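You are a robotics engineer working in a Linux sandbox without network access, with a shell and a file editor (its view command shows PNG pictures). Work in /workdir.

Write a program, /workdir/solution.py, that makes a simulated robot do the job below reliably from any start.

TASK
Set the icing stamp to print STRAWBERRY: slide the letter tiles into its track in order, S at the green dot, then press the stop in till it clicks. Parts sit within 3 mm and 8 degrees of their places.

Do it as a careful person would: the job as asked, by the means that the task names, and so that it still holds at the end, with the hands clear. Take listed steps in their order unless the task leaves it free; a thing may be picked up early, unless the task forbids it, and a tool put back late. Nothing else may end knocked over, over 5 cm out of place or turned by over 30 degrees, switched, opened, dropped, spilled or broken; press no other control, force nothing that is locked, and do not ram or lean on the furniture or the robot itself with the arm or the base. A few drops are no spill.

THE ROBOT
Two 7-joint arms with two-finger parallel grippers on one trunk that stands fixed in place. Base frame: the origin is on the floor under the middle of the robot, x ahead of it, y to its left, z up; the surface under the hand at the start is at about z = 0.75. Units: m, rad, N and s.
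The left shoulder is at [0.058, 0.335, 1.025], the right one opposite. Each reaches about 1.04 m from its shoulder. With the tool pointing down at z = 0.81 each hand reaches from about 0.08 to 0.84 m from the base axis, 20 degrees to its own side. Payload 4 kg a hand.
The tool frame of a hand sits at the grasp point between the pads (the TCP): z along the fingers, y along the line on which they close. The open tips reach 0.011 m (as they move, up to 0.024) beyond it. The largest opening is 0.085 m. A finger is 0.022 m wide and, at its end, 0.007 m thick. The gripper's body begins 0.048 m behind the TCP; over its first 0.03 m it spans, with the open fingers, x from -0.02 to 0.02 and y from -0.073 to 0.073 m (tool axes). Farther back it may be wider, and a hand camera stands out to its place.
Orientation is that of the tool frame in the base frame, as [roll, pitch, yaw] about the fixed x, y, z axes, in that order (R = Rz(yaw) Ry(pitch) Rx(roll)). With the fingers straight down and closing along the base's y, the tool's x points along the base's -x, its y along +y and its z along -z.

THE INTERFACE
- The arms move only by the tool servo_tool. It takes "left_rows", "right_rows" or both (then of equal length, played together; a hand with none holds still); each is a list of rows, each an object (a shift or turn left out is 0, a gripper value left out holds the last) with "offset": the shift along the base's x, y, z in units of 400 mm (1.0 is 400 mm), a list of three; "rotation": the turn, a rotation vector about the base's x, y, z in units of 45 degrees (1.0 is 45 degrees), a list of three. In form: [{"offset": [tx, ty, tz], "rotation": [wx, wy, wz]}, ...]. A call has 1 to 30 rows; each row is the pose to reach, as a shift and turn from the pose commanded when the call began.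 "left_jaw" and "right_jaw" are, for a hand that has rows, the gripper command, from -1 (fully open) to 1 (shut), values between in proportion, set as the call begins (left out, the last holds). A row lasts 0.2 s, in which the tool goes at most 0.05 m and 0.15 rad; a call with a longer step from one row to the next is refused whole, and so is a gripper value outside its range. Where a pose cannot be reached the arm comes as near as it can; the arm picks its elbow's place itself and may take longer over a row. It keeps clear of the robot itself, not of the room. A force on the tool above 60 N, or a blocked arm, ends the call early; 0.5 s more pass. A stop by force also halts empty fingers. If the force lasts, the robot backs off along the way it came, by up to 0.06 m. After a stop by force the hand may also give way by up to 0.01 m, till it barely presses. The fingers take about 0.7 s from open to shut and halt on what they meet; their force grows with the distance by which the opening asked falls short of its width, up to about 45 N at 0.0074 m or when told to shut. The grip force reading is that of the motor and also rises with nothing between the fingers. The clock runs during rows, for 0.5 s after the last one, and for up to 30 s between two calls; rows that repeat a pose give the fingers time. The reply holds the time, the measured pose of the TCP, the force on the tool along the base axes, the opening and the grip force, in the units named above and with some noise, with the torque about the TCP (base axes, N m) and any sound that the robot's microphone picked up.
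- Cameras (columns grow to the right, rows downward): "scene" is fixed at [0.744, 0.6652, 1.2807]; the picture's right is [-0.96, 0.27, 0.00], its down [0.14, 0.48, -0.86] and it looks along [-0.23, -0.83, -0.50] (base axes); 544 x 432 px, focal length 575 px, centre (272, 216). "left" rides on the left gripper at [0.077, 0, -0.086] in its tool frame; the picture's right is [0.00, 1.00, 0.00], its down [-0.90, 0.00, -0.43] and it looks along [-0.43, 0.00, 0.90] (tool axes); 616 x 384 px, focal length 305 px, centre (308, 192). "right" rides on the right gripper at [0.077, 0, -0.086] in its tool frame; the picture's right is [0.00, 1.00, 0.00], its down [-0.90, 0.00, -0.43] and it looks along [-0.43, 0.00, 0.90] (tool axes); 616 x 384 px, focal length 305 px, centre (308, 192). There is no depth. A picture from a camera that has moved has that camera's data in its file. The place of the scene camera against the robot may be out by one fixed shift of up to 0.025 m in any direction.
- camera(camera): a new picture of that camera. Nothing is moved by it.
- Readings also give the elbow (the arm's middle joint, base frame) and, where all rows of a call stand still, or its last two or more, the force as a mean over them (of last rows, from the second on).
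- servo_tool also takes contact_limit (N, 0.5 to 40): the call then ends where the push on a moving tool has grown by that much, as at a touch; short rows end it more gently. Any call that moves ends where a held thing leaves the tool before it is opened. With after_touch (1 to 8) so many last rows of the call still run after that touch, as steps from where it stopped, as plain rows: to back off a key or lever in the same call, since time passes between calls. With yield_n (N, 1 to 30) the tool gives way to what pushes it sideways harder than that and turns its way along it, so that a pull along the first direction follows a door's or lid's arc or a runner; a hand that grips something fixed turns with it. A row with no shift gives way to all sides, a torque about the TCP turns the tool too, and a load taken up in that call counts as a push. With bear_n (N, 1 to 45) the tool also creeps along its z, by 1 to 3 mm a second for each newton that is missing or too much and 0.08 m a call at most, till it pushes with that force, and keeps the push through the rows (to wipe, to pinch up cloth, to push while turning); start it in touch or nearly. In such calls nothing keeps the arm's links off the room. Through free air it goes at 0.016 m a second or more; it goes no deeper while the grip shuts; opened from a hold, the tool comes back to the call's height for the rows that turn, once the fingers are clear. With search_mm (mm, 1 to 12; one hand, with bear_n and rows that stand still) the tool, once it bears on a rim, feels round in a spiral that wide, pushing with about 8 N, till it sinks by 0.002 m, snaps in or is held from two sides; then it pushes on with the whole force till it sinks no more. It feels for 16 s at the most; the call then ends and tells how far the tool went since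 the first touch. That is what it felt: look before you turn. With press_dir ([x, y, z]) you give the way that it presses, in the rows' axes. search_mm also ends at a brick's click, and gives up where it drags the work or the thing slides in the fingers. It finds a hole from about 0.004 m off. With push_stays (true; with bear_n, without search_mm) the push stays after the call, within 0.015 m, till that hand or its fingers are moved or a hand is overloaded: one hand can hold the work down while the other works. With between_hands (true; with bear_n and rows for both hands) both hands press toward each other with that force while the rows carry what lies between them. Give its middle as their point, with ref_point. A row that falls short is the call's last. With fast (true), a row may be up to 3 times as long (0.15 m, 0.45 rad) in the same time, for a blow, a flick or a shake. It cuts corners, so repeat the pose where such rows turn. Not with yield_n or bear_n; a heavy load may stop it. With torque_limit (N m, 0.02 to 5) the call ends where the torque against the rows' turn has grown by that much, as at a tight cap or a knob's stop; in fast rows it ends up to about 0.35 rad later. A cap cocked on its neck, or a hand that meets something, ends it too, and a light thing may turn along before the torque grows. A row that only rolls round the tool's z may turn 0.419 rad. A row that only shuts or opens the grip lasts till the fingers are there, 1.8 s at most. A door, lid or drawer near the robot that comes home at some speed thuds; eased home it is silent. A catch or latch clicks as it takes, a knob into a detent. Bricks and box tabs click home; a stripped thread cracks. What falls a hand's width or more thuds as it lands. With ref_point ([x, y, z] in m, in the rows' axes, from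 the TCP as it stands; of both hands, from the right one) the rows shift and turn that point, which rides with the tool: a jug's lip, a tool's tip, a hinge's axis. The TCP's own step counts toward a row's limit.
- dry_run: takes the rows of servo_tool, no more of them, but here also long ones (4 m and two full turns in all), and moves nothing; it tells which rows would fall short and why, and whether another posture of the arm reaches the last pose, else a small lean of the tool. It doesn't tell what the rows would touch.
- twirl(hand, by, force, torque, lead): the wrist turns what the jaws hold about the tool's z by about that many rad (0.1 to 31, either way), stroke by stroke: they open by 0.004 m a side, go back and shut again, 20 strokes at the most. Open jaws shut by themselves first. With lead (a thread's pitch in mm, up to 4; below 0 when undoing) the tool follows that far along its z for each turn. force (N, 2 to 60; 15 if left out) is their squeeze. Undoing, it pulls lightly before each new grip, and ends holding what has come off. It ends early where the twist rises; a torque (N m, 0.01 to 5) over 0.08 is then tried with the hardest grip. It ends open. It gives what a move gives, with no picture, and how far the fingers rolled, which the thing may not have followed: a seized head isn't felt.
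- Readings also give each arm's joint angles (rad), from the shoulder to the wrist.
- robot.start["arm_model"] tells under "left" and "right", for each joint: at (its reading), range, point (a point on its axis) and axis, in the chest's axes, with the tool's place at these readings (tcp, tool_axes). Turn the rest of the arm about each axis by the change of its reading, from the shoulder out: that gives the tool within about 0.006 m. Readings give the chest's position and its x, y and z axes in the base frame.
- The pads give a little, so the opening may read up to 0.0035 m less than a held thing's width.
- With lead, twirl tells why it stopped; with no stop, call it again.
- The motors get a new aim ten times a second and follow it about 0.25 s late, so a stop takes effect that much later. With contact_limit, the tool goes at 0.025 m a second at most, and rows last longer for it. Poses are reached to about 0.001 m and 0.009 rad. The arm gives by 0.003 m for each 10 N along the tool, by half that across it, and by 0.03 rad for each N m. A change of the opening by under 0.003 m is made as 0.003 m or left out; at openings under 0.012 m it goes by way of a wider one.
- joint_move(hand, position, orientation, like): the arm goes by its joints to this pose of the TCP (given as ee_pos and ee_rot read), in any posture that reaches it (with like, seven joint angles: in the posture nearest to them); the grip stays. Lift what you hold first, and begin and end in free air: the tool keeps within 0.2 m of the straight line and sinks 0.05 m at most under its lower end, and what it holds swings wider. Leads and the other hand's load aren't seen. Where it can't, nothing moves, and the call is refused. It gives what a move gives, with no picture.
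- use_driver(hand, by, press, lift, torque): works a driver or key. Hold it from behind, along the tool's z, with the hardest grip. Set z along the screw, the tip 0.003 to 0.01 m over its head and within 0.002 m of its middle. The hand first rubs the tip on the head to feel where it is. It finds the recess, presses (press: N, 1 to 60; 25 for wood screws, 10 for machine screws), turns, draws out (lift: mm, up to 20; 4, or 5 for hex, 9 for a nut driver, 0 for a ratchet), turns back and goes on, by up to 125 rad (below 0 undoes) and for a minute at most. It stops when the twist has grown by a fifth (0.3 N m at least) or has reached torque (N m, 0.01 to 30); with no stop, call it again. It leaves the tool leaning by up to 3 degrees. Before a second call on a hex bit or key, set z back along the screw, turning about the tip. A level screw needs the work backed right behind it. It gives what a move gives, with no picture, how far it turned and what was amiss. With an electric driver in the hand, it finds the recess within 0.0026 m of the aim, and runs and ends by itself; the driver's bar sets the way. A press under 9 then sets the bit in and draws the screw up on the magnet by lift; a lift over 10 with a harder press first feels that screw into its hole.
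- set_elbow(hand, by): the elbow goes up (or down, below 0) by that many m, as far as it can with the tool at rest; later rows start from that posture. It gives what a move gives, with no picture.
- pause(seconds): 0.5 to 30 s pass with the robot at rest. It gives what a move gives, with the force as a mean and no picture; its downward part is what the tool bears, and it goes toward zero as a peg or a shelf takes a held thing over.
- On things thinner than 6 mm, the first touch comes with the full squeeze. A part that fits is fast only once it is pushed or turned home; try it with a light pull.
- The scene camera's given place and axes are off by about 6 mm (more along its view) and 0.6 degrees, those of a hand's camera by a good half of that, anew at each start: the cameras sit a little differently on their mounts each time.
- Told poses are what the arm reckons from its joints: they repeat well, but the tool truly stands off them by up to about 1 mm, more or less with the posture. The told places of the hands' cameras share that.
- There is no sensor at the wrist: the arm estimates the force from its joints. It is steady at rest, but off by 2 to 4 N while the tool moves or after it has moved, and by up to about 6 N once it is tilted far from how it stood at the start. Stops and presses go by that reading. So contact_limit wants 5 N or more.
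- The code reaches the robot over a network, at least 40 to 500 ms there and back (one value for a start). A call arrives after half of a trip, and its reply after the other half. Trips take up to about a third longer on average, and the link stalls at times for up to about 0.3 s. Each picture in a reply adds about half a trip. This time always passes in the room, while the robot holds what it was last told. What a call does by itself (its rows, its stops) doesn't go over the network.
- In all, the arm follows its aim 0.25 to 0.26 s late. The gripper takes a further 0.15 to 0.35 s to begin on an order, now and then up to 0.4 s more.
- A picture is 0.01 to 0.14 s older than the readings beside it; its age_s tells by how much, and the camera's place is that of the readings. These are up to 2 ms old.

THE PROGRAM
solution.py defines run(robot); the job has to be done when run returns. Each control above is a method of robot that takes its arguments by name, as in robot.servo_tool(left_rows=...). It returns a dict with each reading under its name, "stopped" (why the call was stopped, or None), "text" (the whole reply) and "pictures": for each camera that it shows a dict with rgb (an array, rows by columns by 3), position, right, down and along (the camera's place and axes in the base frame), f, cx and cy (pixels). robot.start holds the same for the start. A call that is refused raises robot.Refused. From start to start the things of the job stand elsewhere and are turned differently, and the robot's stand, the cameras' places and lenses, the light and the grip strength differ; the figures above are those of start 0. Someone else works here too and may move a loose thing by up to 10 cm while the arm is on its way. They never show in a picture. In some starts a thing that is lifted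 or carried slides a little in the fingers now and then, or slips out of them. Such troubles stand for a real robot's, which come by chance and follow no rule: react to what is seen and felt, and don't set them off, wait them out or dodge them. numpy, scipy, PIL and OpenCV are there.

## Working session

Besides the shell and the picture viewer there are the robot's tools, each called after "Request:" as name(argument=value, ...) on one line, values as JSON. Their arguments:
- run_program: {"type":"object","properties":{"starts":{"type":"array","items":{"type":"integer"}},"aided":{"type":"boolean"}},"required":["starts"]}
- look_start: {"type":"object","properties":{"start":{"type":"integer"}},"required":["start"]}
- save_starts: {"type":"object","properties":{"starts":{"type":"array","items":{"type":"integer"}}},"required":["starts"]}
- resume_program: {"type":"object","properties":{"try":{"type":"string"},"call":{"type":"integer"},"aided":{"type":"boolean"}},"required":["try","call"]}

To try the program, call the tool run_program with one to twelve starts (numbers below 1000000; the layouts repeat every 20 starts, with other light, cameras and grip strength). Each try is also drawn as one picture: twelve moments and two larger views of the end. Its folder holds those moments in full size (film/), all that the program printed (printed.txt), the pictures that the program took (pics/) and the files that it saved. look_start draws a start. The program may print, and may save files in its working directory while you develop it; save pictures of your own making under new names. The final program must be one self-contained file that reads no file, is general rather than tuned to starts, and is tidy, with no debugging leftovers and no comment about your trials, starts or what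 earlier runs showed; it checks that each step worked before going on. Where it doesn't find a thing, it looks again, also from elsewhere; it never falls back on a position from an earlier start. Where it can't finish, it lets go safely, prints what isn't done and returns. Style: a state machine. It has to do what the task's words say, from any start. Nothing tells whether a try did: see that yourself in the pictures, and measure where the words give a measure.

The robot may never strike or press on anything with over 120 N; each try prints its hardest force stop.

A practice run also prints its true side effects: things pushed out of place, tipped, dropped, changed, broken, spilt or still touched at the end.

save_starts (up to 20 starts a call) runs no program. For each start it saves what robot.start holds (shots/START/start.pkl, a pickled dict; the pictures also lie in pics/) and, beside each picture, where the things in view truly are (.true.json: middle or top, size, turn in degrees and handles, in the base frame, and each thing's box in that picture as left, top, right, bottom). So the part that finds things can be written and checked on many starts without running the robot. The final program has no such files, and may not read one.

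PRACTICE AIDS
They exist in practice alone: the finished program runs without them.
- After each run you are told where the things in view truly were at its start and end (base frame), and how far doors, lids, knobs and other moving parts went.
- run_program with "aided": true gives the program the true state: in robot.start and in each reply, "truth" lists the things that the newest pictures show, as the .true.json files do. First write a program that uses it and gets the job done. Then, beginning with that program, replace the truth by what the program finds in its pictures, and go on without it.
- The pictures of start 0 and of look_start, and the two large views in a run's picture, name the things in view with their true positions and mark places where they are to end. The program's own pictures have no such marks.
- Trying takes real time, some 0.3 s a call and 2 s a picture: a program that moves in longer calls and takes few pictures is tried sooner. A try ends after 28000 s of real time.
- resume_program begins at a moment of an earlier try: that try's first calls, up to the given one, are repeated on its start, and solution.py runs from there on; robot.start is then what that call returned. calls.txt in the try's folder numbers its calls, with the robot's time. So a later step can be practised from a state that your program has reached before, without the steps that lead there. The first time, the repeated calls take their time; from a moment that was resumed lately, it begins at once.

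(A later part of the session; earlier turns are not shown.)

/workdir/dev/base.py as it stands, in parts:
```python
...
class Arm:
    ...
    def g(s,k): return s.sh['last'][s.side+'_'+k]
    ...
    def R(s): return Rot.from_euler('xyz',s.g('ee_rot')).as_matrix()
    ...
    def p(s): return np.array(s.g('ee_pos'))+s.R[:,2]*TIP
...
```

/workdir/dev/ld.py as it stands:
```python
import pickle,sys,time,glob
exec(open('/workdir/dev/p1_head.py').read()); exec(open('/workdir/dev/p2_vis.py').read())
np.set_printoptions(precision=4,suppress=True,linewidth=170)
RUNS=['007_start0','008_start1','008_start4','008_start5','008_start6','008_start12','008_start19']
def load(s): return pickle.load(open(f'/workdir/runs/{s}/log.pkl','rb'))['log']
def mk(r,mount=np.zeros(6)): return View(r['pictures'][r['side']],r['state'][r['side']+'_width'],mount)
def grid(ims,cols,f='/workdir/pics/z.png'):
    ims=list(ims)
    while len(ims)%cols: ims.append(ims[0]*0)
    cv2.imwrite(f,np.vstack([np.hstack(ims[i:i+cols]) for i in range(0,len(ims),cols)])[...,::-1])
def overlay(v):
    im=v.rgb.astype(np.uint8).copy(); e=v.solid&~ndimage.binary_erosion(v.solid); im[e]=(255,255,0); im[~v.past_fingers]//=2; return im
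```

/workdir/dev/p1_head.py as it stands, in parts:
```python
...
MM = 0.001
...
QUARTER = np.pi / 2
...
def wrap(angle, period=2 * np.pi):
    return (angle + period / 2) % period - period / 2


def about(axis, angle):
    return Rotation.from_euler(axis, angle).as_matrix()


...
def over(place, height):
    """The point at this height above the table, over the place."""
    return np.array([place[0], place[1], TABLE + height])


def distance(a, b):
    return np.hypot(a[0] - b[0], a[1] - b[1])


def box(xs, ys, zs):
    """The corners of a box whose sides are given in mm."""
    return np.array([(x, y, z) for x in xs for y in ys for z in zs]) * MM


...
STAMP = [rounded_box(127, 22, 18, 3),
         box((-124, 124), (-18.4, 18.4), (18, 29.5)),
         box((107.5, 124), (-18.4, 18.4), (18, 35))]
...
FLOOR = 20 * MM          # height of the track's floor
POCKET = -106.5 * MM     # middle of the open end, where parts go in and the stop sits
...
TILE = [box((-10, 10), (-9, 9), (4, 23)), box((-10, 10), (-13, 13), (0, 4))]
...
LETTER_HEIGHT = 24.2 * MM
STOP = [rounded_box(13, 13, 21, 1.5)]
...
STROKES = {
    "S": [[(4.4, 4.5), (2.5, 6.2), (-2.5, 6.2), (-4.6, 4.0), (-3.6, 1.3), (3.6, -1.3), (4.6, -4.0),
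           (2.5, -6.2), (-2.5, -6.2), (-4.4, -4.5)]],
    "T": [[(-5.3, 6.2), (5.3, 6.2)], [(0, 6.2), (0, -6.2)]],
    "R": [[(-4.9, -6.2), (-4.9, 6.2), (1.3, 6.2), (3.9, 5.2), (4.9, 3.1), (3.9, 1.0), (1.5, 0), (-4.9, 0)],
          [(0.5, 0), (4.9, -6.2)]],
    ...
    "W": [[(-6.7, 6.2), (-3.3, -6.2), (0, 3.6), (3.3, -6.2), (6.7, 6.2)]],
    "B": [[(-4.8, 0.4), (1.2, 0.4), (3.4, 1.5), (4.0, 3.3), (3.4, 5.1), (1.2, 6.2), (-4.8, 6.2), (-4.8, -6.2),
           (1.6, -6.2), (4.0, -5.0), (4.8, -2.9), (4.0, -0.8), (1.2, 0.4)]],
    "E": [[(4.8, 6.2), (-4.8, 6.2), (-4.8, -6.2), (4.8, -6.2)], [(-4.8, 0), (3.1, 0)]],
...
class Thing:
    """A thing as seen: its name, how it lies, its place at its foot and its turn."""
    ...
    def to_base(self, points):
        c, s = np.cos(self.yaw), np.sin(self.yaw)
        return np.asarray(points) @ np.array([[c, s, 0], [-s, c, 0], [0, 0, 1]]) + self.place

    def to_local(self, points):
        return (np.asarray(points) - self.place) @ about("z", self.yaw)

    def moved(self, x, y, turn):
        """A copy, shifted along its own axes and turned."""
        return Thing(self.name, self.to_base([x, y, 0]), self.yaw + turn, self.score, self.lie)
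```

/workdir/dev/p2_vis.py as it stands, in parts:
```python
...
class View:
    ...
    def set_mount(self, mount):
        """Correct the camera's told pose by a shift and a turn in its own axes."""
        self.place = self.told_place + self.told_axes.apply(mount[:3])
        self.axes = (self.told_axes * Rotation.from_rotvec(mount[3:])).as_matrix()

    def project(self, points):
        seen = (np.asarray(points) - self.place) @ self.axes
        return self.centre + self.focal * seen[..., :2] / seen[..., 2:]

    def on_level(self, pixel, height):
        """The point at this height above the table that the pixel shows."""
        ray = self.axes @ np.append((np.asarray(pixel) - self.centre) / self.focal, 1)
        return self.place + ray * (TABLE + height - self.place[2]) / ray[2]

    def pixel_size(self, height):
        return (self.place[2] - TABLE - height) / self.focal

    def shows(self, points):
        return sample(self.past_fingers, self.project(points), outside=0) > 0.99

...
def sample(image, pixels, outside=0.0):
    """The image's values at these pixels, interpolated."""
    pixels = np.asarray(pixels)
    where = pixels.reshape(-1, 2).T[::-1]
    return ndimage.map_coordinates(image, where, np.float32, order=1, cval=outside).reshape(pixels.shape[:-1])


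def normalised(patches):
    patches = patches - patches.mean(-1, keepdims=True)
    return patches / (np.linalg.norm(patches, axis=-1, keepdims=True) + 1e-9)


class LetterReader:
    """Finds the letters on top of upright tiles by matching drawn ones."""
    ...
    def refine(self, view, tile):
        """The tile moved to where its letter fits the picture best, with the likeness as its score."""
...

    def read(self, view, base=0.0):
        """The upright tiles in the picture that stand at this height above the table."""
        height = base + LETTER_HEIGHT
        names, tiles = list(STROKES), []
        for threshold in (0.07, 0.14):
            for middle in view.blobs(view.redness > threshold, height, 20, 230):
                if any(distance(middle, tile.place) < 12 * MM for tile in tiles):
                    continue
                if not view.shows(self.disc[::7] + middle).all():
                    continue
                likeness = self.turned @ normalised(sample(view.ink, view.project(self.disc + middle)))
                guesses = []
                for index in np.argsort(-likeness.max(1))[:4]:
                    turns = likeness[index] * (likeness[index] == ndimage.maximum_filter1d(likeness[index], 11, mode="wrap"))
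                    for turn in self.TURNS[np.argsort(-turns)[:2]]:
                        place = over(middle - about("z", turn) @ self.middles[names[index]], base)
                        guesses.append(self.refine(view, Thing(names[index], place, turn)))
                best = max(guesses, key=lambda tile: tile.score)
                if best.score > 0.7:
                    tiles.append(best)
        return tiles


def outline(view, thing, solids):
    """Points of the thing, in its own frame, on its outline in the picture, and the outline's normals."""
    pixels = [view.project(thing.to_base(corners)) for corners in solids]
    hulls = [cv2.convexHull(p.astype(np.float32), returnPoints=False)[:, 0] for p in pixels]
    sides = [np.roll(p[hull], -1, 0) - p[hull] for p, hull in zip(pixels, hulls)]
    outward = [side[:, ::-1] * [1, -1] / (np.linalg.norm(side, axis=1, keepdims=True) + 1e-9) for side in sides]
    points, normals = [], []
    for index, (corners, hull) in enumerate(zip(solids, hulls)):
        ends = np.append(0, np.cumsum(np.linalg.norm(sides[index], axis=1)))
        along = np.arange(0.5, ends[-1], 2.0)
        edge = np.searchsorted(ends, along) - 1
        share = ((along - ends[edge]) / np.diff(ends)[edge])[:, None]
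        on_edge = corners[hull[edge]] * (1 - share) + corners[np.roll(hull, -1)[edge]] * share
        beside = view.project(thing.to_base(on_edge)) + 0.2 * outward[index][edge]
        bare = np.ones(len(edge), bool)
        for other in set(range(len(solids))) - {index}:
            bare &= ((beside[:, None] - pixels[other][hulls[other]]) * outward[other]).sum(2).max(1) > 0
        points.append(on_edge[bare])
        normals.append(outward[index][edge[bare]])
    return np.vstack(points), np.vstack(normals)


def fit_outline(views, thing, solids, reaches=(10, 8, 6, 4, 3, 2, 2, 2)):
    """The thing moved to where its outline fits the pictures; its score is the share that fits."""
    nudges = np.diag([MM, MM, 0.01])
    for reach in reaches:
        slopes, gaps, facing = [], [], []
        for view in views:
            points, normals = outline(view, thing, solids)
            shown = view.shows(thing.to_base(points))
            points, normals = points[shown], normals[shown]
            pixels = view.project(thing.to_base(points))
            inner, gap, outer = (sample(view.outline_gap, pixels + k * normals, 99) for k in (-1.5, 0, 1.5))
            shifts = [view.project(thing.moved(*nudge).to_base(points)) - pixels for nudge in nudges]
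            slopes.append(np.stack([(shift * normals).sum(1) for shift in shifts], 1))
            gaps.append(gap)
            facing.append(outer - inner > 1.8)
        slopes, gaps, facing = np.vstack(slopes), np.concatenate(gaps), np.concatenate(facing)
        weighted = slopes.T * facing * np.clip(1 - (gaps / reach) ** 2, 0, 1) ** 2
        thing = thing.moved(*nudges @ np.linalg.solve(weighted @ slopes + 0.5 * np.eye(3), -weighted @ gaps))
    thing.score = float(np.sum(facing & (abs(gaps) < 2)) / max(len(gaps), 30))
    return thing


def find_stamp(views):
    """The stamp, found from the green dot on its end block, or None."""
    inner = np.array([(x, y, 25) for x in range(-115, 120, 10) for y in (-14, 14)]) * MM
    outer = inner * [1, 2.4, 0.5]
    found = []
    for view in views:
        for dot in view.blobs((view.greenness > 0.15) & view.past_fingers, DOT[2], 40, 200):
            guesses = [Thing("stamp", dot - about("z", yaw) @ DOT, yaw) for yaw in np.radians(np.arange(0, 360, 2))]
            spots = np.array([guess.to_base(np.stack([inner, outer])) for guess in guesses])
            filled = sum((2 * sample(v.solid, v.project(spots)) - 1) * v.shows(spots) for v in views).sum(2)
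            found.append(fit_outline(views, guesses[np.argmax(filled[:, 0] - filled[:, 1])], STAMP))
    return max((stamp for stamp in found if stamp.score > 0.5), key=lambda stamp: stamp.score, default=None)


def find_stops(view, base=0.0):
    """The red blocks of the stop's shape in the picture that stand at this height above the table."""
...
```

View /workdir/pics/z.png

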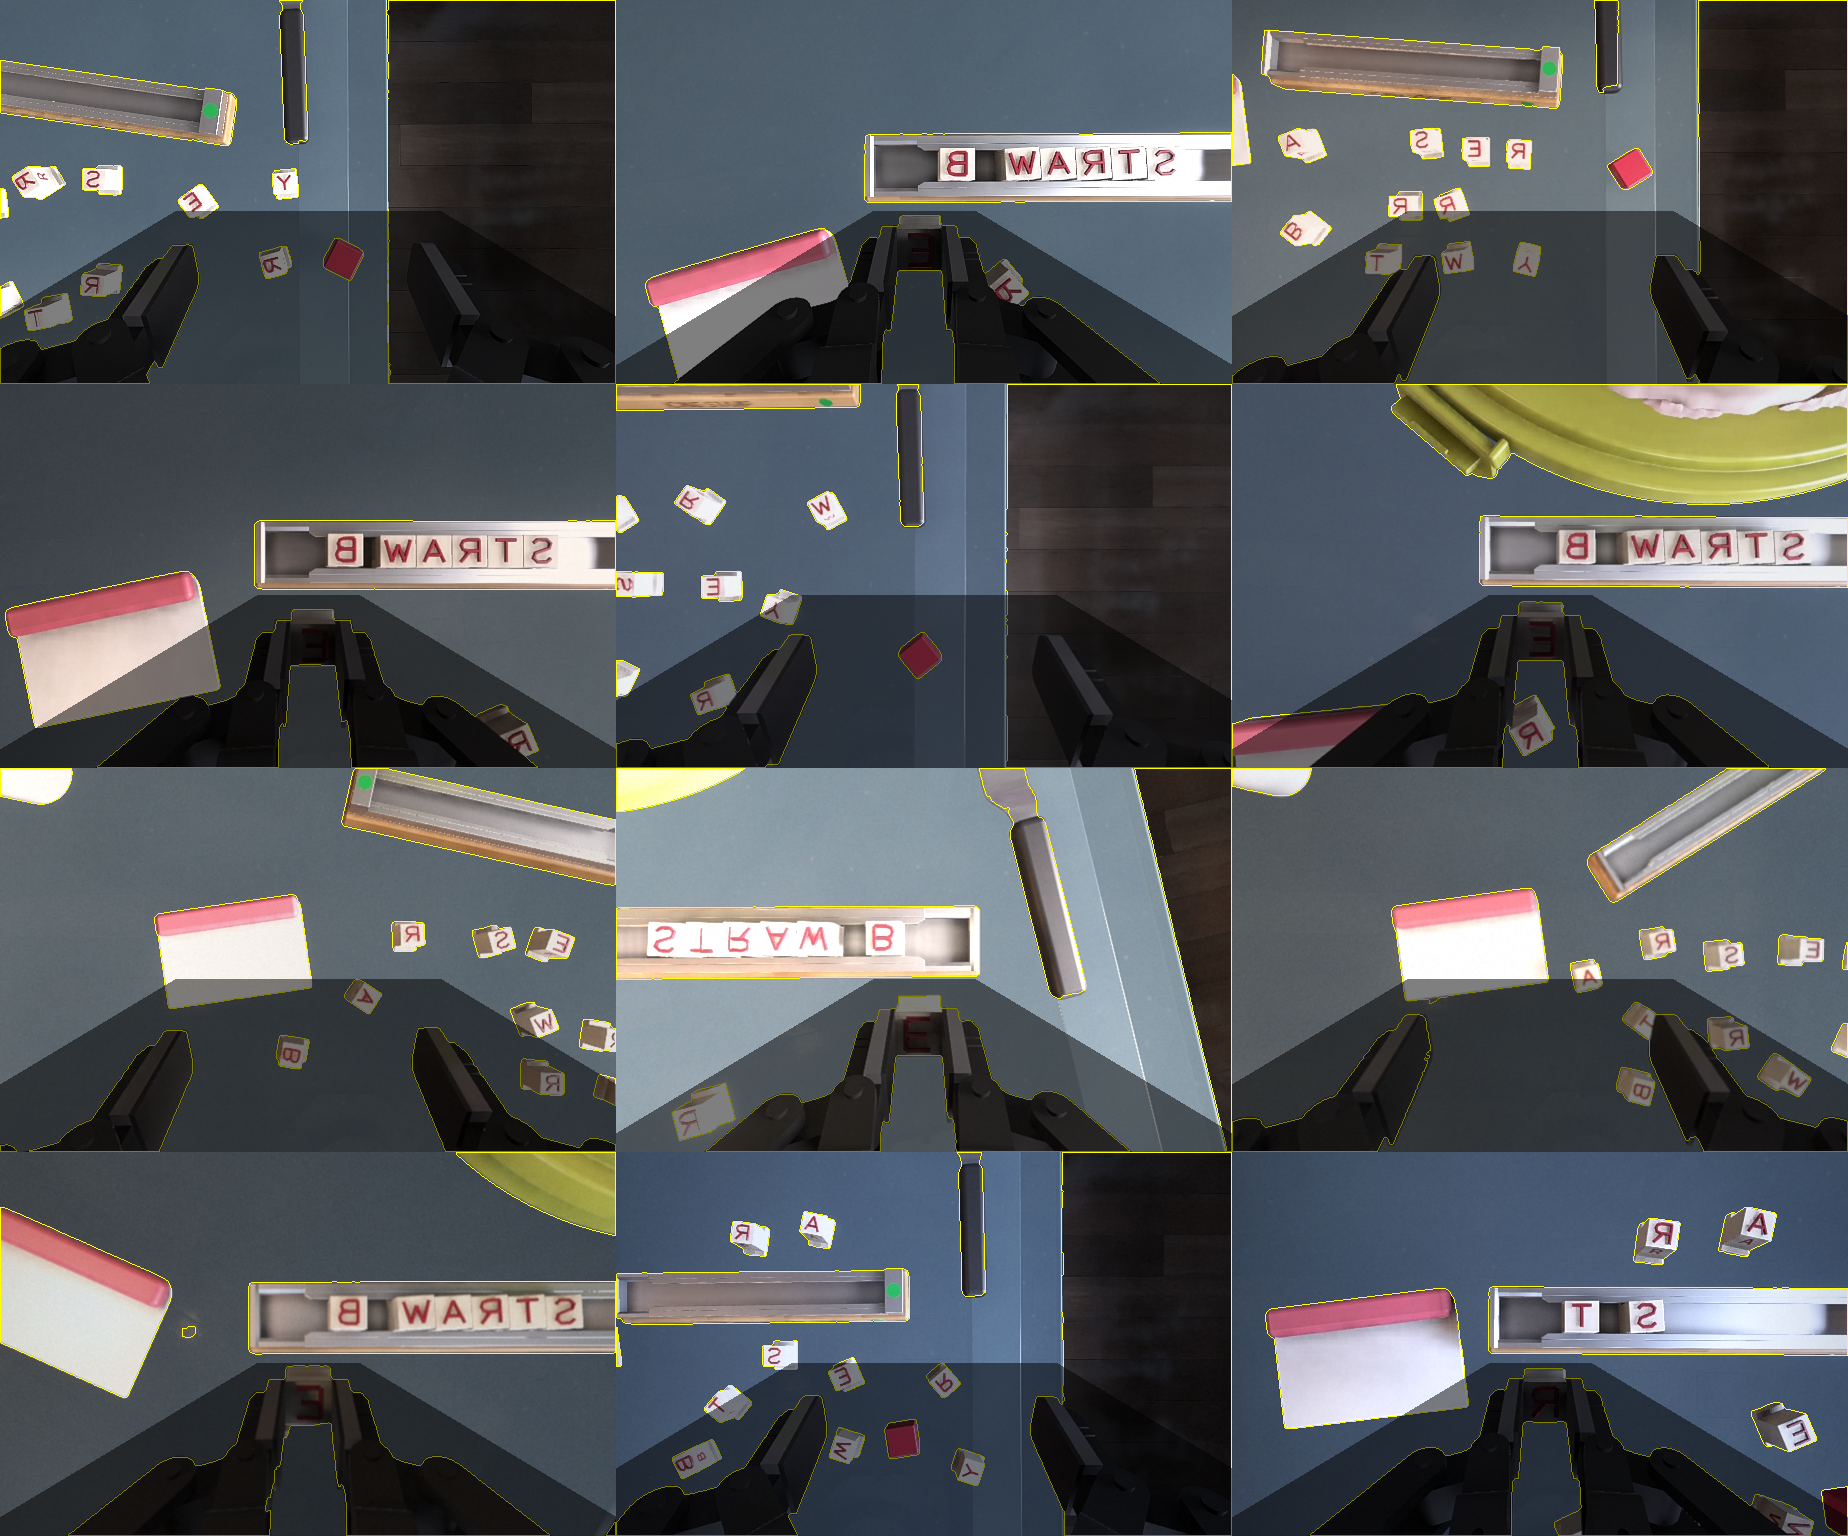

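```bash
cd /workdir && python3 - <<'E'
s=open('dev/p2_vis.py').read()
old=s[s.index('def fit_outline'):s.index('def find_stamp')]
new='''def fit_outline(views, thing, solids, reaches=(10, 8, 6, 4, 3, 2, 2, 2)):
    """The thing moved to where its outline fits the pictures; its score is the share that fits."""
    nudges = np.diag([MM, MM, 0.01])
    halo = 0.8  # pixels by which blur makes things look larger
    for reach in reaches:
        slopes, gaps, facing = [], [], []
        for view in views:
            points, normals = outline(view, thing, solids)
            shown = view.shows(thing.to_base(points))
            points, normals = points[shown], normals[shown]
            pixels = view.project(thing.to_base(points))
            inner, gap, outer = (sample(view.outline_gap, pixels + (halo + k) * normals, 99) for k in (-1.5, 0, 1.5))
            shifts = [view.project(thing.moved(*nudge).to_base(points)) - pixels for nudge in nudges]
            slopes.append(np.stack([(shift * normals).sum(1) for shift in shifts + [normals]], 1))
            gaps.append(gap)
            facing.append(outer - inner > 1.8)
        slopes, gaps, facing = np.vstack(slopes), np.concatenate(gaps), np.concatenate(facing)
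        weighted = slopes.T * facing * np.clip(1 - (gaps / reach) ** 2, 0, 1) ** 2
        step = np.linalg.solve(weighted @ slopes + np.diag([0.5, 0.5, 0.5, 5 * reach ** 2]), -weighted @ gaps)
        thing, halo = thing.moved(*nudges @ step[:3]), np.clip(halo + step[3], -0.3, 2)
    thing.score = float(np.sum(facing & (abs(gaps) < 1.5)) / max(len(gaps), 30))
    thing.halo=halo
    return thing


'''
s=s.replace(old,new)
s+='''
def fit_mount(sightings):
    """The shift and turn of a camera on its mount that bring (view, tile) sightings to agree, or None."""
    groups = []
    for view, tile in sightings:
        group = next((g for g in groups if g[0][0].name == tile.name
                      and distance(g[0][0].place, tile.place) < 18 * MM), None)
        if group is None:
            groups.append(group := [])
        group.append((tile, view, view.project(over(tile.place, LETTER_HEIGHT))))
    groups = [group for group in groups if len(group) > 1]
    if sum(len(group) - 1 for group in groups) < 6:
        return None

    def misfit(mount):
        for view in {view for view, _ in sightings}:
            view.set_mount(mount)
        places = [np.array([view.on_level(pixel, LETTER_HEIGHT)[:2] for _, view, pixel in group]) for group in groups]
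        spread = np.concatenate([(p - p.mean(0)).ravel() for p in places])
        return np.concatenate([spread / (0.3 * MM), mount[:3] / (6 * MM), mount[3:] / 0.01])

    mount = least_squares(misfit, np.zeros(6), loss="soft_l1", x_scale=MM).x
    print('rms',np.std(misfit(mount)[:-6])*0.3)
    return mount

'''
open('dev/p2_vis.py','w').write(s)
E
cat > dev/t2.py <<'E'
exec(open('/workdir/dev/ld.py').read())
rd=LetterReader(); MO={}
for s in RUNS:
    L=load(s); R=[r for r in L if r['tag'] in('scan','cal')]; vs=[mk(r) for r in R]
    t=time.time(); S=[(v,t) for v in vs for t in rd.read(v)]; t=time.time()-t
    m=fit_mount(S); MO[s]=m; print(s,'mount',m,'n',len(S),'t',round(t,2))
    E=[];bad=[];miss=[]
    for r in L:
        if r['side']!=R[0]['side'] or r['tag'] not in('scan','cal','pre'): continue
        v=mk(r,m); ts=rd.read(v); tr=[t for t in r['truth'] if 'tile' in t['name'] and t['centre'][2]<0.77]
        for t in ts:
            c=[x for x in r['truth'] if 'tile' in x['name'] and distance(x['centre'],t.place)<0.008]
            if c and c[0]['centre'][2]>0.77: continue
            if not c or c[0]['name'][7].upper()!=t.name:
                if not any(x['name']=='icing stamp' and abs(Thing('',np.array(x['centre']),np.radians(x['yaw'])).to_local(t.place)[1])<0.03 for x in r['truth']): bad.append((r['tag'],t.name,round(t.score,2),c and c[0]['name'][7]))
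                continue
            x=c[0]; E.append((t.name,*(Thing('',np.array(x['centre']),np.radians(x['yaw'])).to_local(t.place)[:2]*1000),np.degrees(wrap(t.yaw-np.radians(x['yaw']),np.pi if t.name=='S' else 2*np.pi)),t.score,*((t.place-x['centre'])[:2]*1000)))
        for x in tr:
            if v.shows(over(x['centre'],0.025)+box((-10,10),(-10,10),(0,))).all() and not any(distance(x['centre'],t.place)<0.008 for t in ts): miss.append((r['tag'],x['name'][7]))
    A=np.array([e[1:] for e in E]); print('   n',len(A),'mean',A.mean(0),'sd',A.std(0),'minscore',A[:,3].min(),'bad',bad,'miss',miss)
    MO.setdefault('E',[]).extend(E)
for n in STROKES:
    A=np.array([e[1:5] for e in MO['E'] if e[0]==n]); print(n,len(A),A.mean(0),A.std(0))
pickle.dump(MO,open('dev/mounts.pkl','wb'))
E
python3 dev/t2.py
```

```text
rms 0.09671932300879033
007_start0 mount [ 0.0025 -0.0006 -0.0031 -0.0008 -0.0006  0.0051] n 25 t 0.21
   n 63 mean [ 0.7048  0.1002 -0.1177  0.9575  0.7761 -0.9283] sd [0.7435 0.7615 0.7938 0.0163 0.2455 0.3395] minscore 0.8921403884887695 bad [] miss []
rms 0.12660875333651422
008_start1 mount [-0.0013 -0.0042 -0.0029  0.0025 -0.0028  0.002 ] n 34 t 0.27
   n 71 mean [-0.1228  0.4402 -0.245   0.9579  0.8877  0.2579] sd [0.4141 0.8268 0.7902 0.0148 0.3348 0.312 ] minscore 0.9111837148666382 bad [] miss []
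rms 0.13606667345679552
008_start4 mount [ 0.0003 -0.0029  0.0014 -0.0034 -0.0042 -0.0021] n 27 t 0.22
   n 53 mean [ 0.3158  0.0583  0.0199  0.9594  0.6114 -0.2091] sd [0.3868 0.6258 0.5868 0.0154 0.3488 0.3244] minscore 0.910504162311554 bad [] miss []
rms 0.08973784892845856
008_start5 mount [ 0.0024 -0.0065  0.0031 -0.0051  0.0024  0.0057] n 22 t 0.19
   n 54 mean [-0.4484  0.2176 -0.0856  0.9597  0.2908  1.7309] sd [1.5204 0.8955 0.7893 0.0132 0.2976 0.439 ] minscore 0.9258630871772766 bad [] miss [('scan', 's'), ('scan', 'e')]
rms 0.15359607616243795
008_start6 mount [ 0.0001 -0.0005  0.0019 -0.0025  0.0004  0.0002] n 27 t 0.23
   n 53 mean [-0.296   0.2536 -0.0188  0.9486  0.2878  0.3389] sd [0.377  0.3235 0.7665 0.0186 0.2555 0.3685] minscore 0.9062488675117493 bad [] miss [('scan', 's'), ('scan', 's')]
rms 0.10468913632900685
008_start12 mount [-0.0019 -0.0008 -0.0071 -0.0013  0.0005 -0.0038] n 24 t 0.22
   n 48 mean [-0.1305  0.5383  0.1391  0.9652  0.8724  0.2934] sd [0.4572 0.7207 0.9866 0.013  0.3463 0.2615] minscore 0.9308927655220032 bad [] miss []
rms 0.1422782969859135
008_start19 mount [ 0.0002  0.0017 -0.0002 -0.0052  0.0033 -0.    ] n 35 t 0.28
   n 66 mean [-0.2274  0.0141 -0.14    0.9581 -0.0005  1.1384] sd [0.9313 0.8202 0.6353 0.0095 0.3328 0.4305] minscore 0.9383376240730286 bad [] miss [('scan', 'w')]
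S 41 [-0.2684  0.5145 -1.8201  0.9688] [0.8342 0.3625 0.5221 0.0124]
T 27 [-0.0667  0.1513  0.2697  0.9595] [0.8129 0.7267 0.3903 0.0112]
R 143 [-0.0964  0.1751  0.2511  0.9556] [0.7809 0.7379 0.4369 0.0157]
A 35 [-0.1422  0.6317  0.3008  0.9579] [0.8236 0.8602 0.3685 0.0181]
W 29 [ 0.1005 -0.0251  0.222   0.9473] [1.083  0.9102 0.3536 0.0131]
B 33 [ 0.0462  0.1219 -0.676   0.9668] [1.0791 0.8722 0.4037 0.0122]
E 61 [ 0.0694  0.2576 -0.0164  0.9559] [0.7922 0.548  0.5128 0.0139]
Y 39 [0.3624 0.0329 0.1496 0.9578] [0.9202 0.9225 0.4657 0.0105]
```

```bash
cd /workdir && sed -i "/print('rms'/d" dev/p2_vis.py && cat > dev/t3.py <<'E'
exec(open('/workdir/dev/ld.py').read())
rd=LetterReader(); MO=pickle.load(open('dev/mounts.pkl','rb')); acc={n:[] for n in STROKES}; D={n:[] for n in STROKES}; crops=[]
g=(np.arange(81)-40)*0.00025; X,Y=np.meshgrid(g,g); G=np.stack([X,Y,X*0+LETTER_HEIGHT],-1)
for s in RUNS:
    L=load(s)
    for r in L:
        if r['side']!=L[0]['side'] or r['tag'] not in('scan','cal','pre'): continue
        v=mk(r,MO[s]); ts=rd.read(v)
        for x in r['truth']:
            if 'tile' in x['name'] and x['centre'][2]<0.77 and v.shows(over(x['centre'],0.025)+box((-10,10),(-10,10),(0,))).all() and not any(distance(x['centre'],t.place)<0.008 for t in ts):
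                u=v.project(over(x['centre'],0.02)); crops+=[cv2.resize(cv2.getRectSubPix(a,(60,60),tuple(u)),None,fx=4,fy=4).astype(np.uint8) for a in (v.rgb,np.dstack([(v.redness>k)*255 for k in (0.07,0.14,0.21)]).astype(np.float32))]
        for t in ts:
            c=[x for x in r['truth'] if 'tile' in x['name'] and distance(x['centre'],t.place)<0.008]
            if not c or c[0]['centre'][2]>0.77 or distance(t.place,v.place)>0.09 or r['tag']=='scan' or not v.shows(t.to_base(TILE[1]*1.2)).all(): continue
            f=fit_outline([v],t,TILE,(3,3,2,2))
            if f.score<0.9: continue
            ty=t.yaw+wrap(np.radians(c[0]['yaw'])-t.yaw,np.pi)
            D[t.name].append([*t.to_local(f.place)[:2]*1000,np.degrees(f.yaw-ty),np.degrees(t.yaw-ty),f.halo]); f.yaw=ty
            p=sample(v.ink,v.project(f.to_base(G))); acc[t.name].append((p-p.mean())/p.std())
for n in D: print(n,len(D[n]),np.mean(D[n],0),np.std(D[n],0))
M={n:np.mean(a,0) for n,a in acc.items()}; pickle.dump(M,open('dev/meanink.pkl','wb'))
ims=[]
for n,m in M.items():
    im=cv2.resize(np.dstack([np.clip(m*60+80,0,255)]*3).astype(np.uint8),(243,243),interpolation=cv2.INTER_CUBIC)
    for st in STROKES[n]: cv2.polylines(im,[np.int32(np.round(np.multiply(st,[-12,12])+121))],False,(255,0,0),1)
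    ims.append(im[::-1][:240,:240])
grid(ims+crops,8)
E
python3 dev/t3.py
```

```text
S 22 [-0.0089 -0.0495 -0.2344 -1.6221  0.7978] [0.1301 0.2216 0.3094 0.4337 0.2774]
T 17 [-0.0649 -0.027   0.2103  0.3886  0.7475] [0.1575 0.1604 0.3423 0.3773 0.3191]
R 66 [-0.048   0.1126 -0.0886  0.2241  0.72  ] [0.1461 0.1514 0.3861 0.375  0.3386]
A 9 [-0.0772  0.0394 -0.0315  0.234   0.866 ] [0.1434 0.1428 0.3238 0.2631 0.3049]
W 21 [ 0.0168  0.0943 -0.0199  0.2126  0.7277] [0.1416 0.1344 0.424  0.3449 0.2913]
B 16 [-0.0778  0.0739  0.0476 -0.6437  0.7011] [0.1278 0.2813 0.4948 0.4418 0.3306]
E 26 [-0.1411  0.1172 -0.0396 -0.0996  0.7639] [0.1619 0.1408 0.3138 0.4163 0.31  ]
Y 16 [-0.0248  0.226   0.12    0.1832  0.7354] [0.0977 0.2178 0.5743 0.4596 0.3408]
```

View /workdir/pics/z.png

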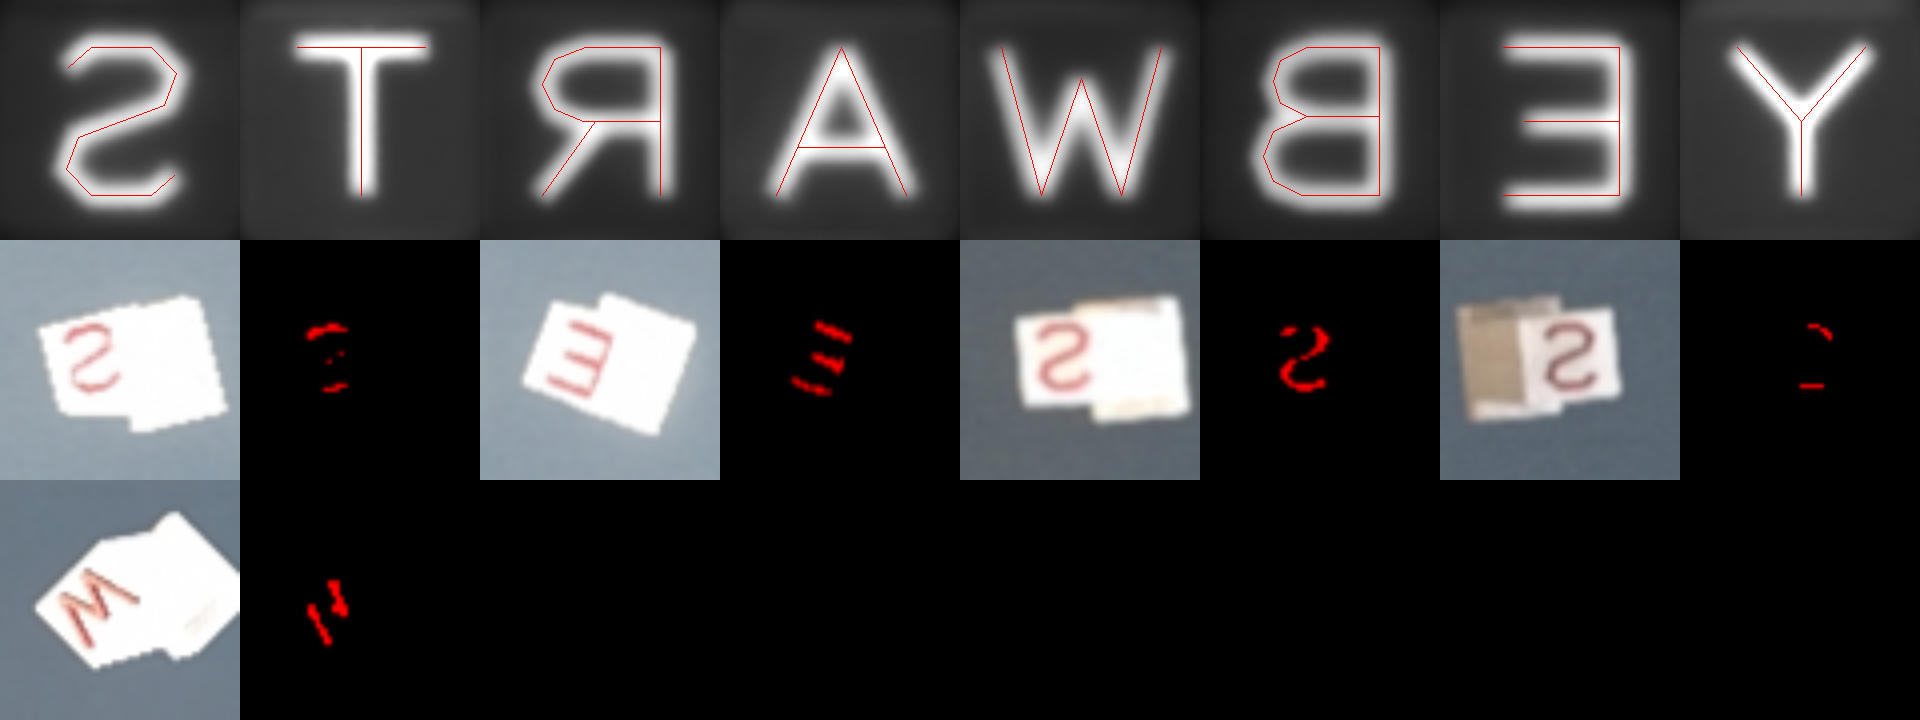

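```bash
cd /workdir && cat > dev/t4.py <<'E'
exec(open('/workdir/dev/ld.py').read())
M=pickle.load(open('dev/meanink.pkl','rb'))
g=(np.arange(81)-40)*0.25; X,Y=np.meshgrid(g,g); P=np.stack([-X,Y],-1)[8:-8,6:-6].reshape(-1,2)
def draw(pts,w,sg):
    a,b=pts[:-1],pts[1:]; d=b-a; t=np.clip(((P[:,None]-a)*d).sum(2)/(d*d).sum(1),0,1)
    r=np.linalg.norm(P[:,None]-a-t[...,None]*d,axis=2).min(1); return ndimage.gaussian_filter(np.clip((w/2-r)/0.25+0.5,0,1).reshape(65,69),sg/0.25).ravel()
for n in 'SB':
    p0=np.array(STROKES[n][0],float); m=normalised(M[n][8:-8,6:-6].ravel())
    f=lambda x: np.r_[normalised(draw(x[2:].reshape(-1,2),*x[:2]))-m,(x[2:]-p0.ravel())*0.005]
    s=least_squares(f,np.r_[1.9,0.6,p0.ravel()],diff_step=None); print(n,s.x[:2],s.x[2:].reshape(-1,2).round(1).tolist(),1-s.cost)
E
python3 dev/t4.py
```

```text
S [1.7879 0.7219] [[4.0, 4.9], [2.6, 6.2], [-2.5, 6.1], [-4.6, 4.0], [-3.7, 1.4], [3.6, -1.2], [4.6, -4.0], [2.4, -6.1], [-2.8, -6.1], [-4.0, -4.7]] 0.99593729058227
B [1.463  0.8251] [[-4.8, 0.3], [1.7, 0.2], [3.3, 1.7], [3.8, 3.3], [2.9, 5.2], [0.1, 6.2], [-4.9, 6.0], [-4.9, -6.1], [1.0, -6.2], [4.0, -5.3], [4.9, -3.0], [3.7, -0.5], [0.2, 0.7]] 0.9943204012773196
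```

```bash
cd /workdir && python3 - <<'E'
s=open('dev/p1_head.py').read()
s=s.replace('''    "S": [[(4.4, 4.5), (2.5, 6.2), (-2.5, 6.2), (-4.6, 4.0), (-3.6, 1.3), (3.6, -1.3), (4.6, -4.0),
           (2.5, -6.2), (-2.5, -6.2), (-4.4, -4.5)]],''','''    "S": [[(4.0, 4.8), (2.7, 6.2), (-2.5, 6.2), (-4.6, 4.0), (-3.6, 1.3), (3.6, -1.3), (4.6, -4.0),
           (2.5, -6.2), (-2.7, -6.2), (-4.0, -4.8)]],''')
s=s.replace('''[[(-4.8, 0.4), (1.2, 0.4), (3.4, 1.5), (4.0, 3.3), (3.4, 5.1), (1.2, 6.2), (-4.8, 6.2), (-4.8, -6.2),
           (1.6, -6.2), (4.0, -5.0), (4.8, -2.9), (4.0, -0.8), (1.2, 0.4)]],''','''[[(-4.8, 0.4), (1.2, 0.4), (3.3, 1.7), (3.8, 3.3), (2.9, 5.2), (0.5, 6.2), (-4.8, 6.2), (-4.8, -6.2),
           (1.2, -6.2), (4.0, -5.2), (4.8, -3.0), (3.7, -0.6), (1.2, 0.4)]],''')
open('dev/p1_head.py','w').write(s)
s=open('dev/p2_vis.py').read()
old=s[s.index('    def read(self'):s.index('def outline')]
new='''    def read(self, view, base=0.0):
        """The upright tiles in the picture that stand at this height above the table."""
        height = base + LETTER_HEIGHT
        red = np.clip(view.redness - 0.02, 0, None) * view.solid
        spread = 4 * MM / view.pixel_size(height)
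        blurred = cv2.GaussianBlur(red, (0, 0), spread)
        peaks = (blurred == ndimage.maximum_filter(blurred, int(2 * spread))) & (blurred > 0.002) & view.past_fingers
        tiles = []
        for pixel in np.argwhere(peaks)[np.argsort(-blurred[peaks])][:60, ::-1]:
            middle = view.on_level(pixel, height)
            for _ in range(3):
                middle = middle + np.average(self.disc, 0, sample(red, view.project(self.disc + middle)) + 1e-6)
            if view.shows(self.disc[::7] + middle).all() and all(distance(middle, t.place) > 12 * MM for t in tiles):
                best = max(self._guesses(view, middle, base), key=lambda tile: tile.score, default=None)
                if best and best.score > 0.8:
                    tiles.append(best)
        return tiles

    def _guesses(self, view, middle, base):
        likeness = self.turned @ normalised(sample(view.ink, view.project(self.disc + middle)))
        likeness *= likeness == ndimage.maximum_filter1d(likeness, 11, mode="wrap")
        for index, turn in zip(*np.unravel_index(np.argsort(-likeness, None)[:8], likeness.shape)):
            if likeness[index, turn] > 0.4:
                name, yaw = list(STROKES)[index], self.TURNS[turn]
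                yield self.refine(view, Thing(name, over(middle - about("z", yaw) @ self.middles[name], base), yaw))


'''
open('dev/p2_vis.py','w').write(s.replace(old,new))
E
python3 dev/t2.py | cut -c1-230
cat > dev/t5.py <<'E'
exec(open('/workdir/dev/ld.py').read())
rd=LetterReader(); MO=pickle.load(open('dev/mounts.pkl','rb'))
def T(x): return Thing('',over(x['centre'],0),np.radians(x['yaw']))
for s in RUNS:
    L=load(s); m=MO[s]; off=np.mean([e for e in [[0,0]]],0)
    vs=[mk(r,m) for r in L[:6]]; t0=time.time(); st=find_stamp(vs); x=T([x for x in L[1]['truth'] if 'stamp' in x['name']][0])
    print(s,'find',st and ((st.place-x.place)[:2]*1000,np.degrees(wrap(st.yaw-x.yaw)).round(2),round(st.score,2),round(st.halo,2)),round(time.time()-t0,2))
    E=[];S=[]
    for r in L:
        if r['side']!=L[0]['side']: continue
        v=mk(r,m)
        if r['tag']=='stamp':
            x=T([x for x in r['truth'] if 'stamp' in x['name']][0]); f=fit_outline([v],x.moved(0.003,0.002,0.02),STAMP)
            E.append([*(f.to_base([POCKET,0,0])-x.to_base([POCKET,0,0]))[:2]*1000,np.degrees(wrap(f.yaw-x.yaw)),f.score,f.halo]); lastv=v,f
        if r['tag'] in('scan','cal','pre'):
            xs=[T(x) for x in r['truth'] if 'stop' in x['name']]; fs=find_stops(v)
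            for f in fs:
                if xs and distance(f.place,xs[0].place)<0.01: S.append([*(f.place-xs[0].place)[:2]*1000,np.degrees(wrap(f.yaw-xs[0].yaw,QUARTER)),f.score,f.halo])
                else: print('   false stop',f)
            if xs and not fs and v.shows(xs[0].to_base(STOP[0]*1.2)).all(): print('   missed stop',r['tag'])
    print('   stamp',len(E),np.mean(E,0),np.std(E,0),np.min(E,0)[3]); print('   stop',len(S),np.mean(S,0),np.std(S,0),np.min(S,0)[3]) if S else 0
    v,f=lastv; print('   track',[(t.name,*(f.to_local(t.place)[:2]*1000).round(1).tolist(),int(np.degrees(wrap(t.yaw-f.yaw))),round(t.score,2)) for t in sorted(rd.read(v,FLOOR),key=lambda t:-f.to_local(t.place)[0]) if abs(f.to_local(t.place)[1])<0.01])
E
python3 dev/t5.py
```

```text
007_start0 mount [ 0.0025 -0.0006 -0.0031 -0.0008 -0.0006  0.0051] n 25 t 0.25
   n 63 mean [ 0.7001  0.1031  0.0654  0.9578  0.7782 -0.9314] sd [0.7552 0.7618 0.4868 0.0165 0.2452 0.3436] minscore 0.8921371698379517 bad [] miss []
008_start1 mount [-0.0013 -0.0042 -0.0029  0.0025 -0.0028  0.002 ] n 34 t 0.39
   n 72 mean [-0.1106  0.4236 -0.0432  0.9581  0.8962  0.2632] sd [0.4497 0.8331 0.5349 0.0151 0.34   0.316 ] minscore 0.9111818671226501 bad [] miss []
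008_start4 mount [ 0.0003 -0.0029  0.0014 -0.0034 -0.0042 -0.0021] n 27 t 0.31
   n 53 mean [ 0.3122  0.0595  0.1309  0.9595  0.6143 -0.2089] sd [0.3919 0.6262 0.4266 0.0155 0.3471 0.3242] minscore 0.9105055332183838 bad [] miss []
008_start5 mount [ 0.002  -0.0068  0.0035 -0.0065  0.0039  0.0059] n 23 t 0.29
   n 55 mean [-0.4844  0.1904  0.1025  0.9588  0.2843  1.7633] sd [1.5397 0.8999 0.4361 0.0152 0.327  0.393 ] minscore 0.910331666469574 bad [] miss [('scan', 's')]
008_start6 mount [ 0.     -0.0005  0.0019 -0.0022  0.0005  0.0003] n 29 t 0.34
   n 55 mean [-0.2898  0.2691  0.1053  0.9485  0.2987  0.3331] sd [0.3696 0.328  0.5239 0.0197 0.2619 0.3633] minscore 0.899928867816925 bad [] miss []
008_start12 mount [-0.0019 -0.0008 -0.0071 -0.0013  0.0005 -0.0038] n 24 t 0.33
   n 48 mean [-0.1355  0.5404  0.3507  0.9657  0.8677  0.2922] sd [0.449  0.7205 0.6368 0.0135 0.3536 0.2606] minscore 0.930892825126648 bad [] miss []
008_start19 mount [ 0.0002  0.0017 -0.0002 -0.0051  0.0033  0.    ] n 36 t 0.37
   n 67 mean [-0.2091  0.0003  0.0465  0.9583 -0.0056  1.1517] sd [0.9414 0.8318 0.4579 0.0103 0.3343 0.4286] minscore 0.9383872747421265 bad [] miss []
S 43 [-0.2684  0.5044 -0.5181  0.9703] [0.8322 0.3505 0.5404 0.0157]
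T 27 [-0.0663  0.1556  0.2679  0.9594] [0.8249 0.7186 0.3907 0.0113]
R 143 [-0.0943  0.1759  0.2462  0.9555] [0.7816 0.7371 0.4366 0.0157]
A 35 [-0.1543  0.6467  0.298   0.9578] [0.8078 0.8243 0.3691 0.018 ]
W 30 [ 0.1335 -0.0619  0.2549  0.9469] [1.1136 0.9204 0.3917 0.013 ]
B 33 [-0.0029  0.1411 -0.1433  0.9682] [1.0836 0.8739 0.4048 0.0121]
E 62 [ 0.0323  0.225  -0.0139  0.955 ] [0.8363 0.5777 0.5082 0.0149]
Y 40 [0.3975 0.024  0.1668 0.957 ] [0.9213 0.9516 0.4759 0.011 ]
007_start0 find (array([ 0.4107, -1.2197]), np.float64(-0.52), 0.99, np.float64(0.36)) 0.37
   stamp 17 [ 0.6668 -1.3908 -0.0548  0.9996  0.7967] [0.4143 0.3591 0.2563 0.001  0.1162] 0.9974937343358395
   stop 3 [ 0.4164 -1.1319  0.2381  1.      0.9137] [0.0684 0.1053 0.5177 0.     0.169 ] 1.0
   track [('R', 58.3, 0.2, 1, 0.93), ('A', 38.4, 0.3, 2, 0.96), ('W', 18.6, 0.4, 3, 0.94), ('B', -1.4, 0.2, 2, 0.96), ('E', -21.2, 0.2, 2, 0.97), ('R', -41.2, 0.1, 3, 0.96), ('R', -61.0, 0.2, 2, 0.97), ('Y', -81.0, 0.1, 2, 0.96)]
008_start1 find (array([ 0.5857, -0.1694]), np.float64(-0.27), 0.99, np.float64(0.28)) 0.31
   stamp 17 [ 0.6656  0.2629 -0.1158  1.      0.7317] [0.3157 0.2779 0.1044 0.     0.1191] 1.0
   stop 10 [ 1.0745 -0.7498 -0.5539  0.9979  0.8244] [0.3348 0.3677 0.3859 0.0063 0.1984] 0.9789473684210527
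   track [('R', 59.3, 0.4, 2, 0.97), ('A', 39.3, 0.5, 1, 0.97), ('W', 19.3, 0.5, 2, 0.96), ('B', -0.7, 0.4, 2, 0.98), ('E', -20.4, 0.5, 2, 0.97), ('R', -40.5, 0.4, 3, 0.97), ('R', -60.4, 0.4, 3, 0.97)]
008_start4 find (array([1.4308, 0.3323]), np.float64(-0.3), 0.97, np.float64(1.15)) 0.24
   stamp 17 [ 0.3751  0.5895 -0.1569  0.9994  0.8696] [0.3764 0.5166 0.1158 0.0011 0.0954] 0.9974811083123426
   stop 3 [ 0.7606 -0.8372  0.2124  0.9936  1.2327] [0.1619 0.1595 0.3046 0.0091 0.2186] 0.9807692307692307
   track [('R', 59.0, 0.4, 2, 0.97), ('A', 39.1, 0.5, 2, 0.97), ('W', 19.1, 0.5, 2, 0.95), ('B', -0.9, 0.4, 2, 0.97), ('E', -20.6, 0.4, 2, 0.97), ('R', -40.7, 0.5, 3, 0.96), ('R', -60.9, 0.1, 1, 0.97), ('Y', -81.4, 0.7, 0, 0.97)]
008_start5 find (array([0.3242, 2.6748]), np.float64(0.27), 1.0, np.float64(0.62)) 0.13
   stamp 17 [0.5582 2.2139 0.0271 0.9999 1.1592] [0.5171 0.3131 0.2493 0.0006 0.106 ] 0.9974554707379135
   stop 4 [0.4378 1.242  0.1231 0.9968 0.7669] [0.1507 0.2813 0.7304 0.0056 0.1954] 0.9871794871794872
   track [('R', 59.2, -0.4, -2, 0.81), ('A', 39.0, -0.5, -1, 0.93), ('W', 19.1, -0.8, -2, 0.88), ('B', -0.9, -0.6, -1, 0.88), ('E', -20.7, -0.5, -2, 0.91), ('R', -40.9, -0.3, -1, 0.94), ('R', -60.9, -0.4, -2, 0.95), ('Y', -80.9, -0.5, -1, 0.95)]
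008_start6 find (array([-6.554, 10.963]), np.float64(0.43), 0.89, np.float64(1.18)) 0.07
   stamp 17 [-0.1501  0.1794  0.1293  0.9997  1.485 ] [0.4502 0.4716 0.2278 0.0008 0.0543] 0.9975062344139651
   stop 6 [ 0.0176 -0.1452 -0.2915  0.9959  1.3566] [0.2508 0.2237 0.452  0.0092 0.3483] 0.9753086419753086
   track [('R', 58.9, 0.4, 2, 0.95), ('A', 39.0, 0.6, 2, 0.97), ('W', 19.0, 0.6, 2, 0.95), ('B', -0.9, 0.5, 2, 0.98), ('E', -20.7, 0.4, 2, 0.96), ('R', -40.8, 0.5, 3, 0.96), ('R', -60.7, 0.5, 3, 0.97), ('Y', -80.7, 0.5, 2, 0.96)]
008_start12 find (array([0.4086, 0.4848]), np.float64(-0.27), 0.98, np.float64(0.62)) 0.33
   stamp 7 [ 0.6694  0.2542 -0.2348  0.9996  0.6197] [0.2859 0.201  0.0544 0.0009 0.0457] 0.9974554707379135
   stop 3 [ 1.2276  0.0823 -0.1604  1.      1.0675] [0.1877 0.2424 0.0854 0.     0.1219] 1.0
   track [('S', 27.2, 0.5, 2, 0.98), ('T', 7.3, 0.6, 3, 0.97), ('R', -12.6, 0.6, 3, 0.97), ('A', -32.6, 0.7, 3, 0.97), ('W', -69.2, 0.4, 0, 0.95)]
008_start19 find (array([0.0066, 2.0642]), np.float64(0.22), 1.0, np.float64(0.73)) 0.07
   stamp 17 [-0.1183  1.1421  0.1389  0.9999  0.9705] [0.3108 0.1741 0.1711 0.0006 0.0919] 0.9974874371859297
   stop 7 [0.6842 0.7096 0.473  0.9963 1.2433] [0.1185 0.2641 0.4098 0.0091 0.1791] 0.974025974025974
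   track [('R', 59.3, -0.9, 0, 0.96), ('A', 39.2, -0.8, -1, 0.97), ('W', 19.2, -1.1, -1, 0.95), ('B', -0.8, -0.8, -1, 0.97), ('E', -20.5, -0.9, 0, 0.96), ('R', -40.7, -0.9, 0, 0.96), ('R', -60.7, -0.8, -1, 0.96), ('Y', -80.6, -0.5, -1, 0.95)]
```

```bash
cd /workdir && ls start0 start0/pics; cat start0/pics/000_scene.json | head -c 600; echo; cat > dev/t6.py <<'E'
exec(open('/workdir/dev/ld.py').read())
rd=LetterReader(); MO=pickle.load(open('dev/mounts.pkl','rb'))
gx=(np.arange(80)-39.5)*0.00025; gz=0.0235-np.arange(80)*0.00025; X,Z=np.meshgrid(gx,gz)
rows=[]; acc=[]
for s in RUNS:
    L=load(s); a={1:[],-1:[]}
    for r in L:
        if r['side']!=L[0]['side'] or r['tag'] not in('cal','pre','stamp'): continue
        v=mk(r,MO[s])
        for t in rd.read(v):
            c=[x for x in r['truth'] if 'tile' in x['name'] and distance(x['centre'],t.place)<0.004 and x['centre'][2]<0.77]
            if not c: continue
            t.yaw+=np.pi*(abs(wrap(t.yaw-np.radians(c[0]['yaw'])))>2); e=t.to_local(v.place); sg=int(np.sign(e[1])); ang=np.degrees(np.arctan2(abs(e[1])-0.009,e[2]))
            if ang<22: continue
            q=v.project(t.to_base(np.stack([X*-sg,X*0+sg*0.009,Z],-1))).astype(np.float32); im=cv2.remap(v.rgb,q[...,0],q[...,1],cv2.INTER_LINEAR).astype(np.uint8)
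            if t.name=='S' and sg<0: acc.append(im)
            cv2.putText(im,f'{t.name}{ang:.0f}',(0,78),0,0.35,(0,0,255),1); a[sg].append(im)
    z=[np.zeros((80,80,3),np.uint8)]*22; rows+=(a[-1]+z)[:15]+z[:1]+(a[1]+z)[:7]
rows+=[np.mean(acc,0).astype(np.uint8)] if acc else []
grid(rows,23)
E
python3 dev/t6.py
```

```text
start0:
pics

start0/pics:
000_left.json
000_left.png
000_right.json
000_right.png
000_scene.json
000_scene.png
{"position": [0.744, 0.6652, 1.2807], "right": [-0.963, 0.2694, 0.0], "down": [0.1356, 0.4846, -0.8641], "along": [-0.2328, -0.8322, -0.5032], "f": 575.1, "cx": 272.0, "cy": 216.0, "age_s": 0.041}
```

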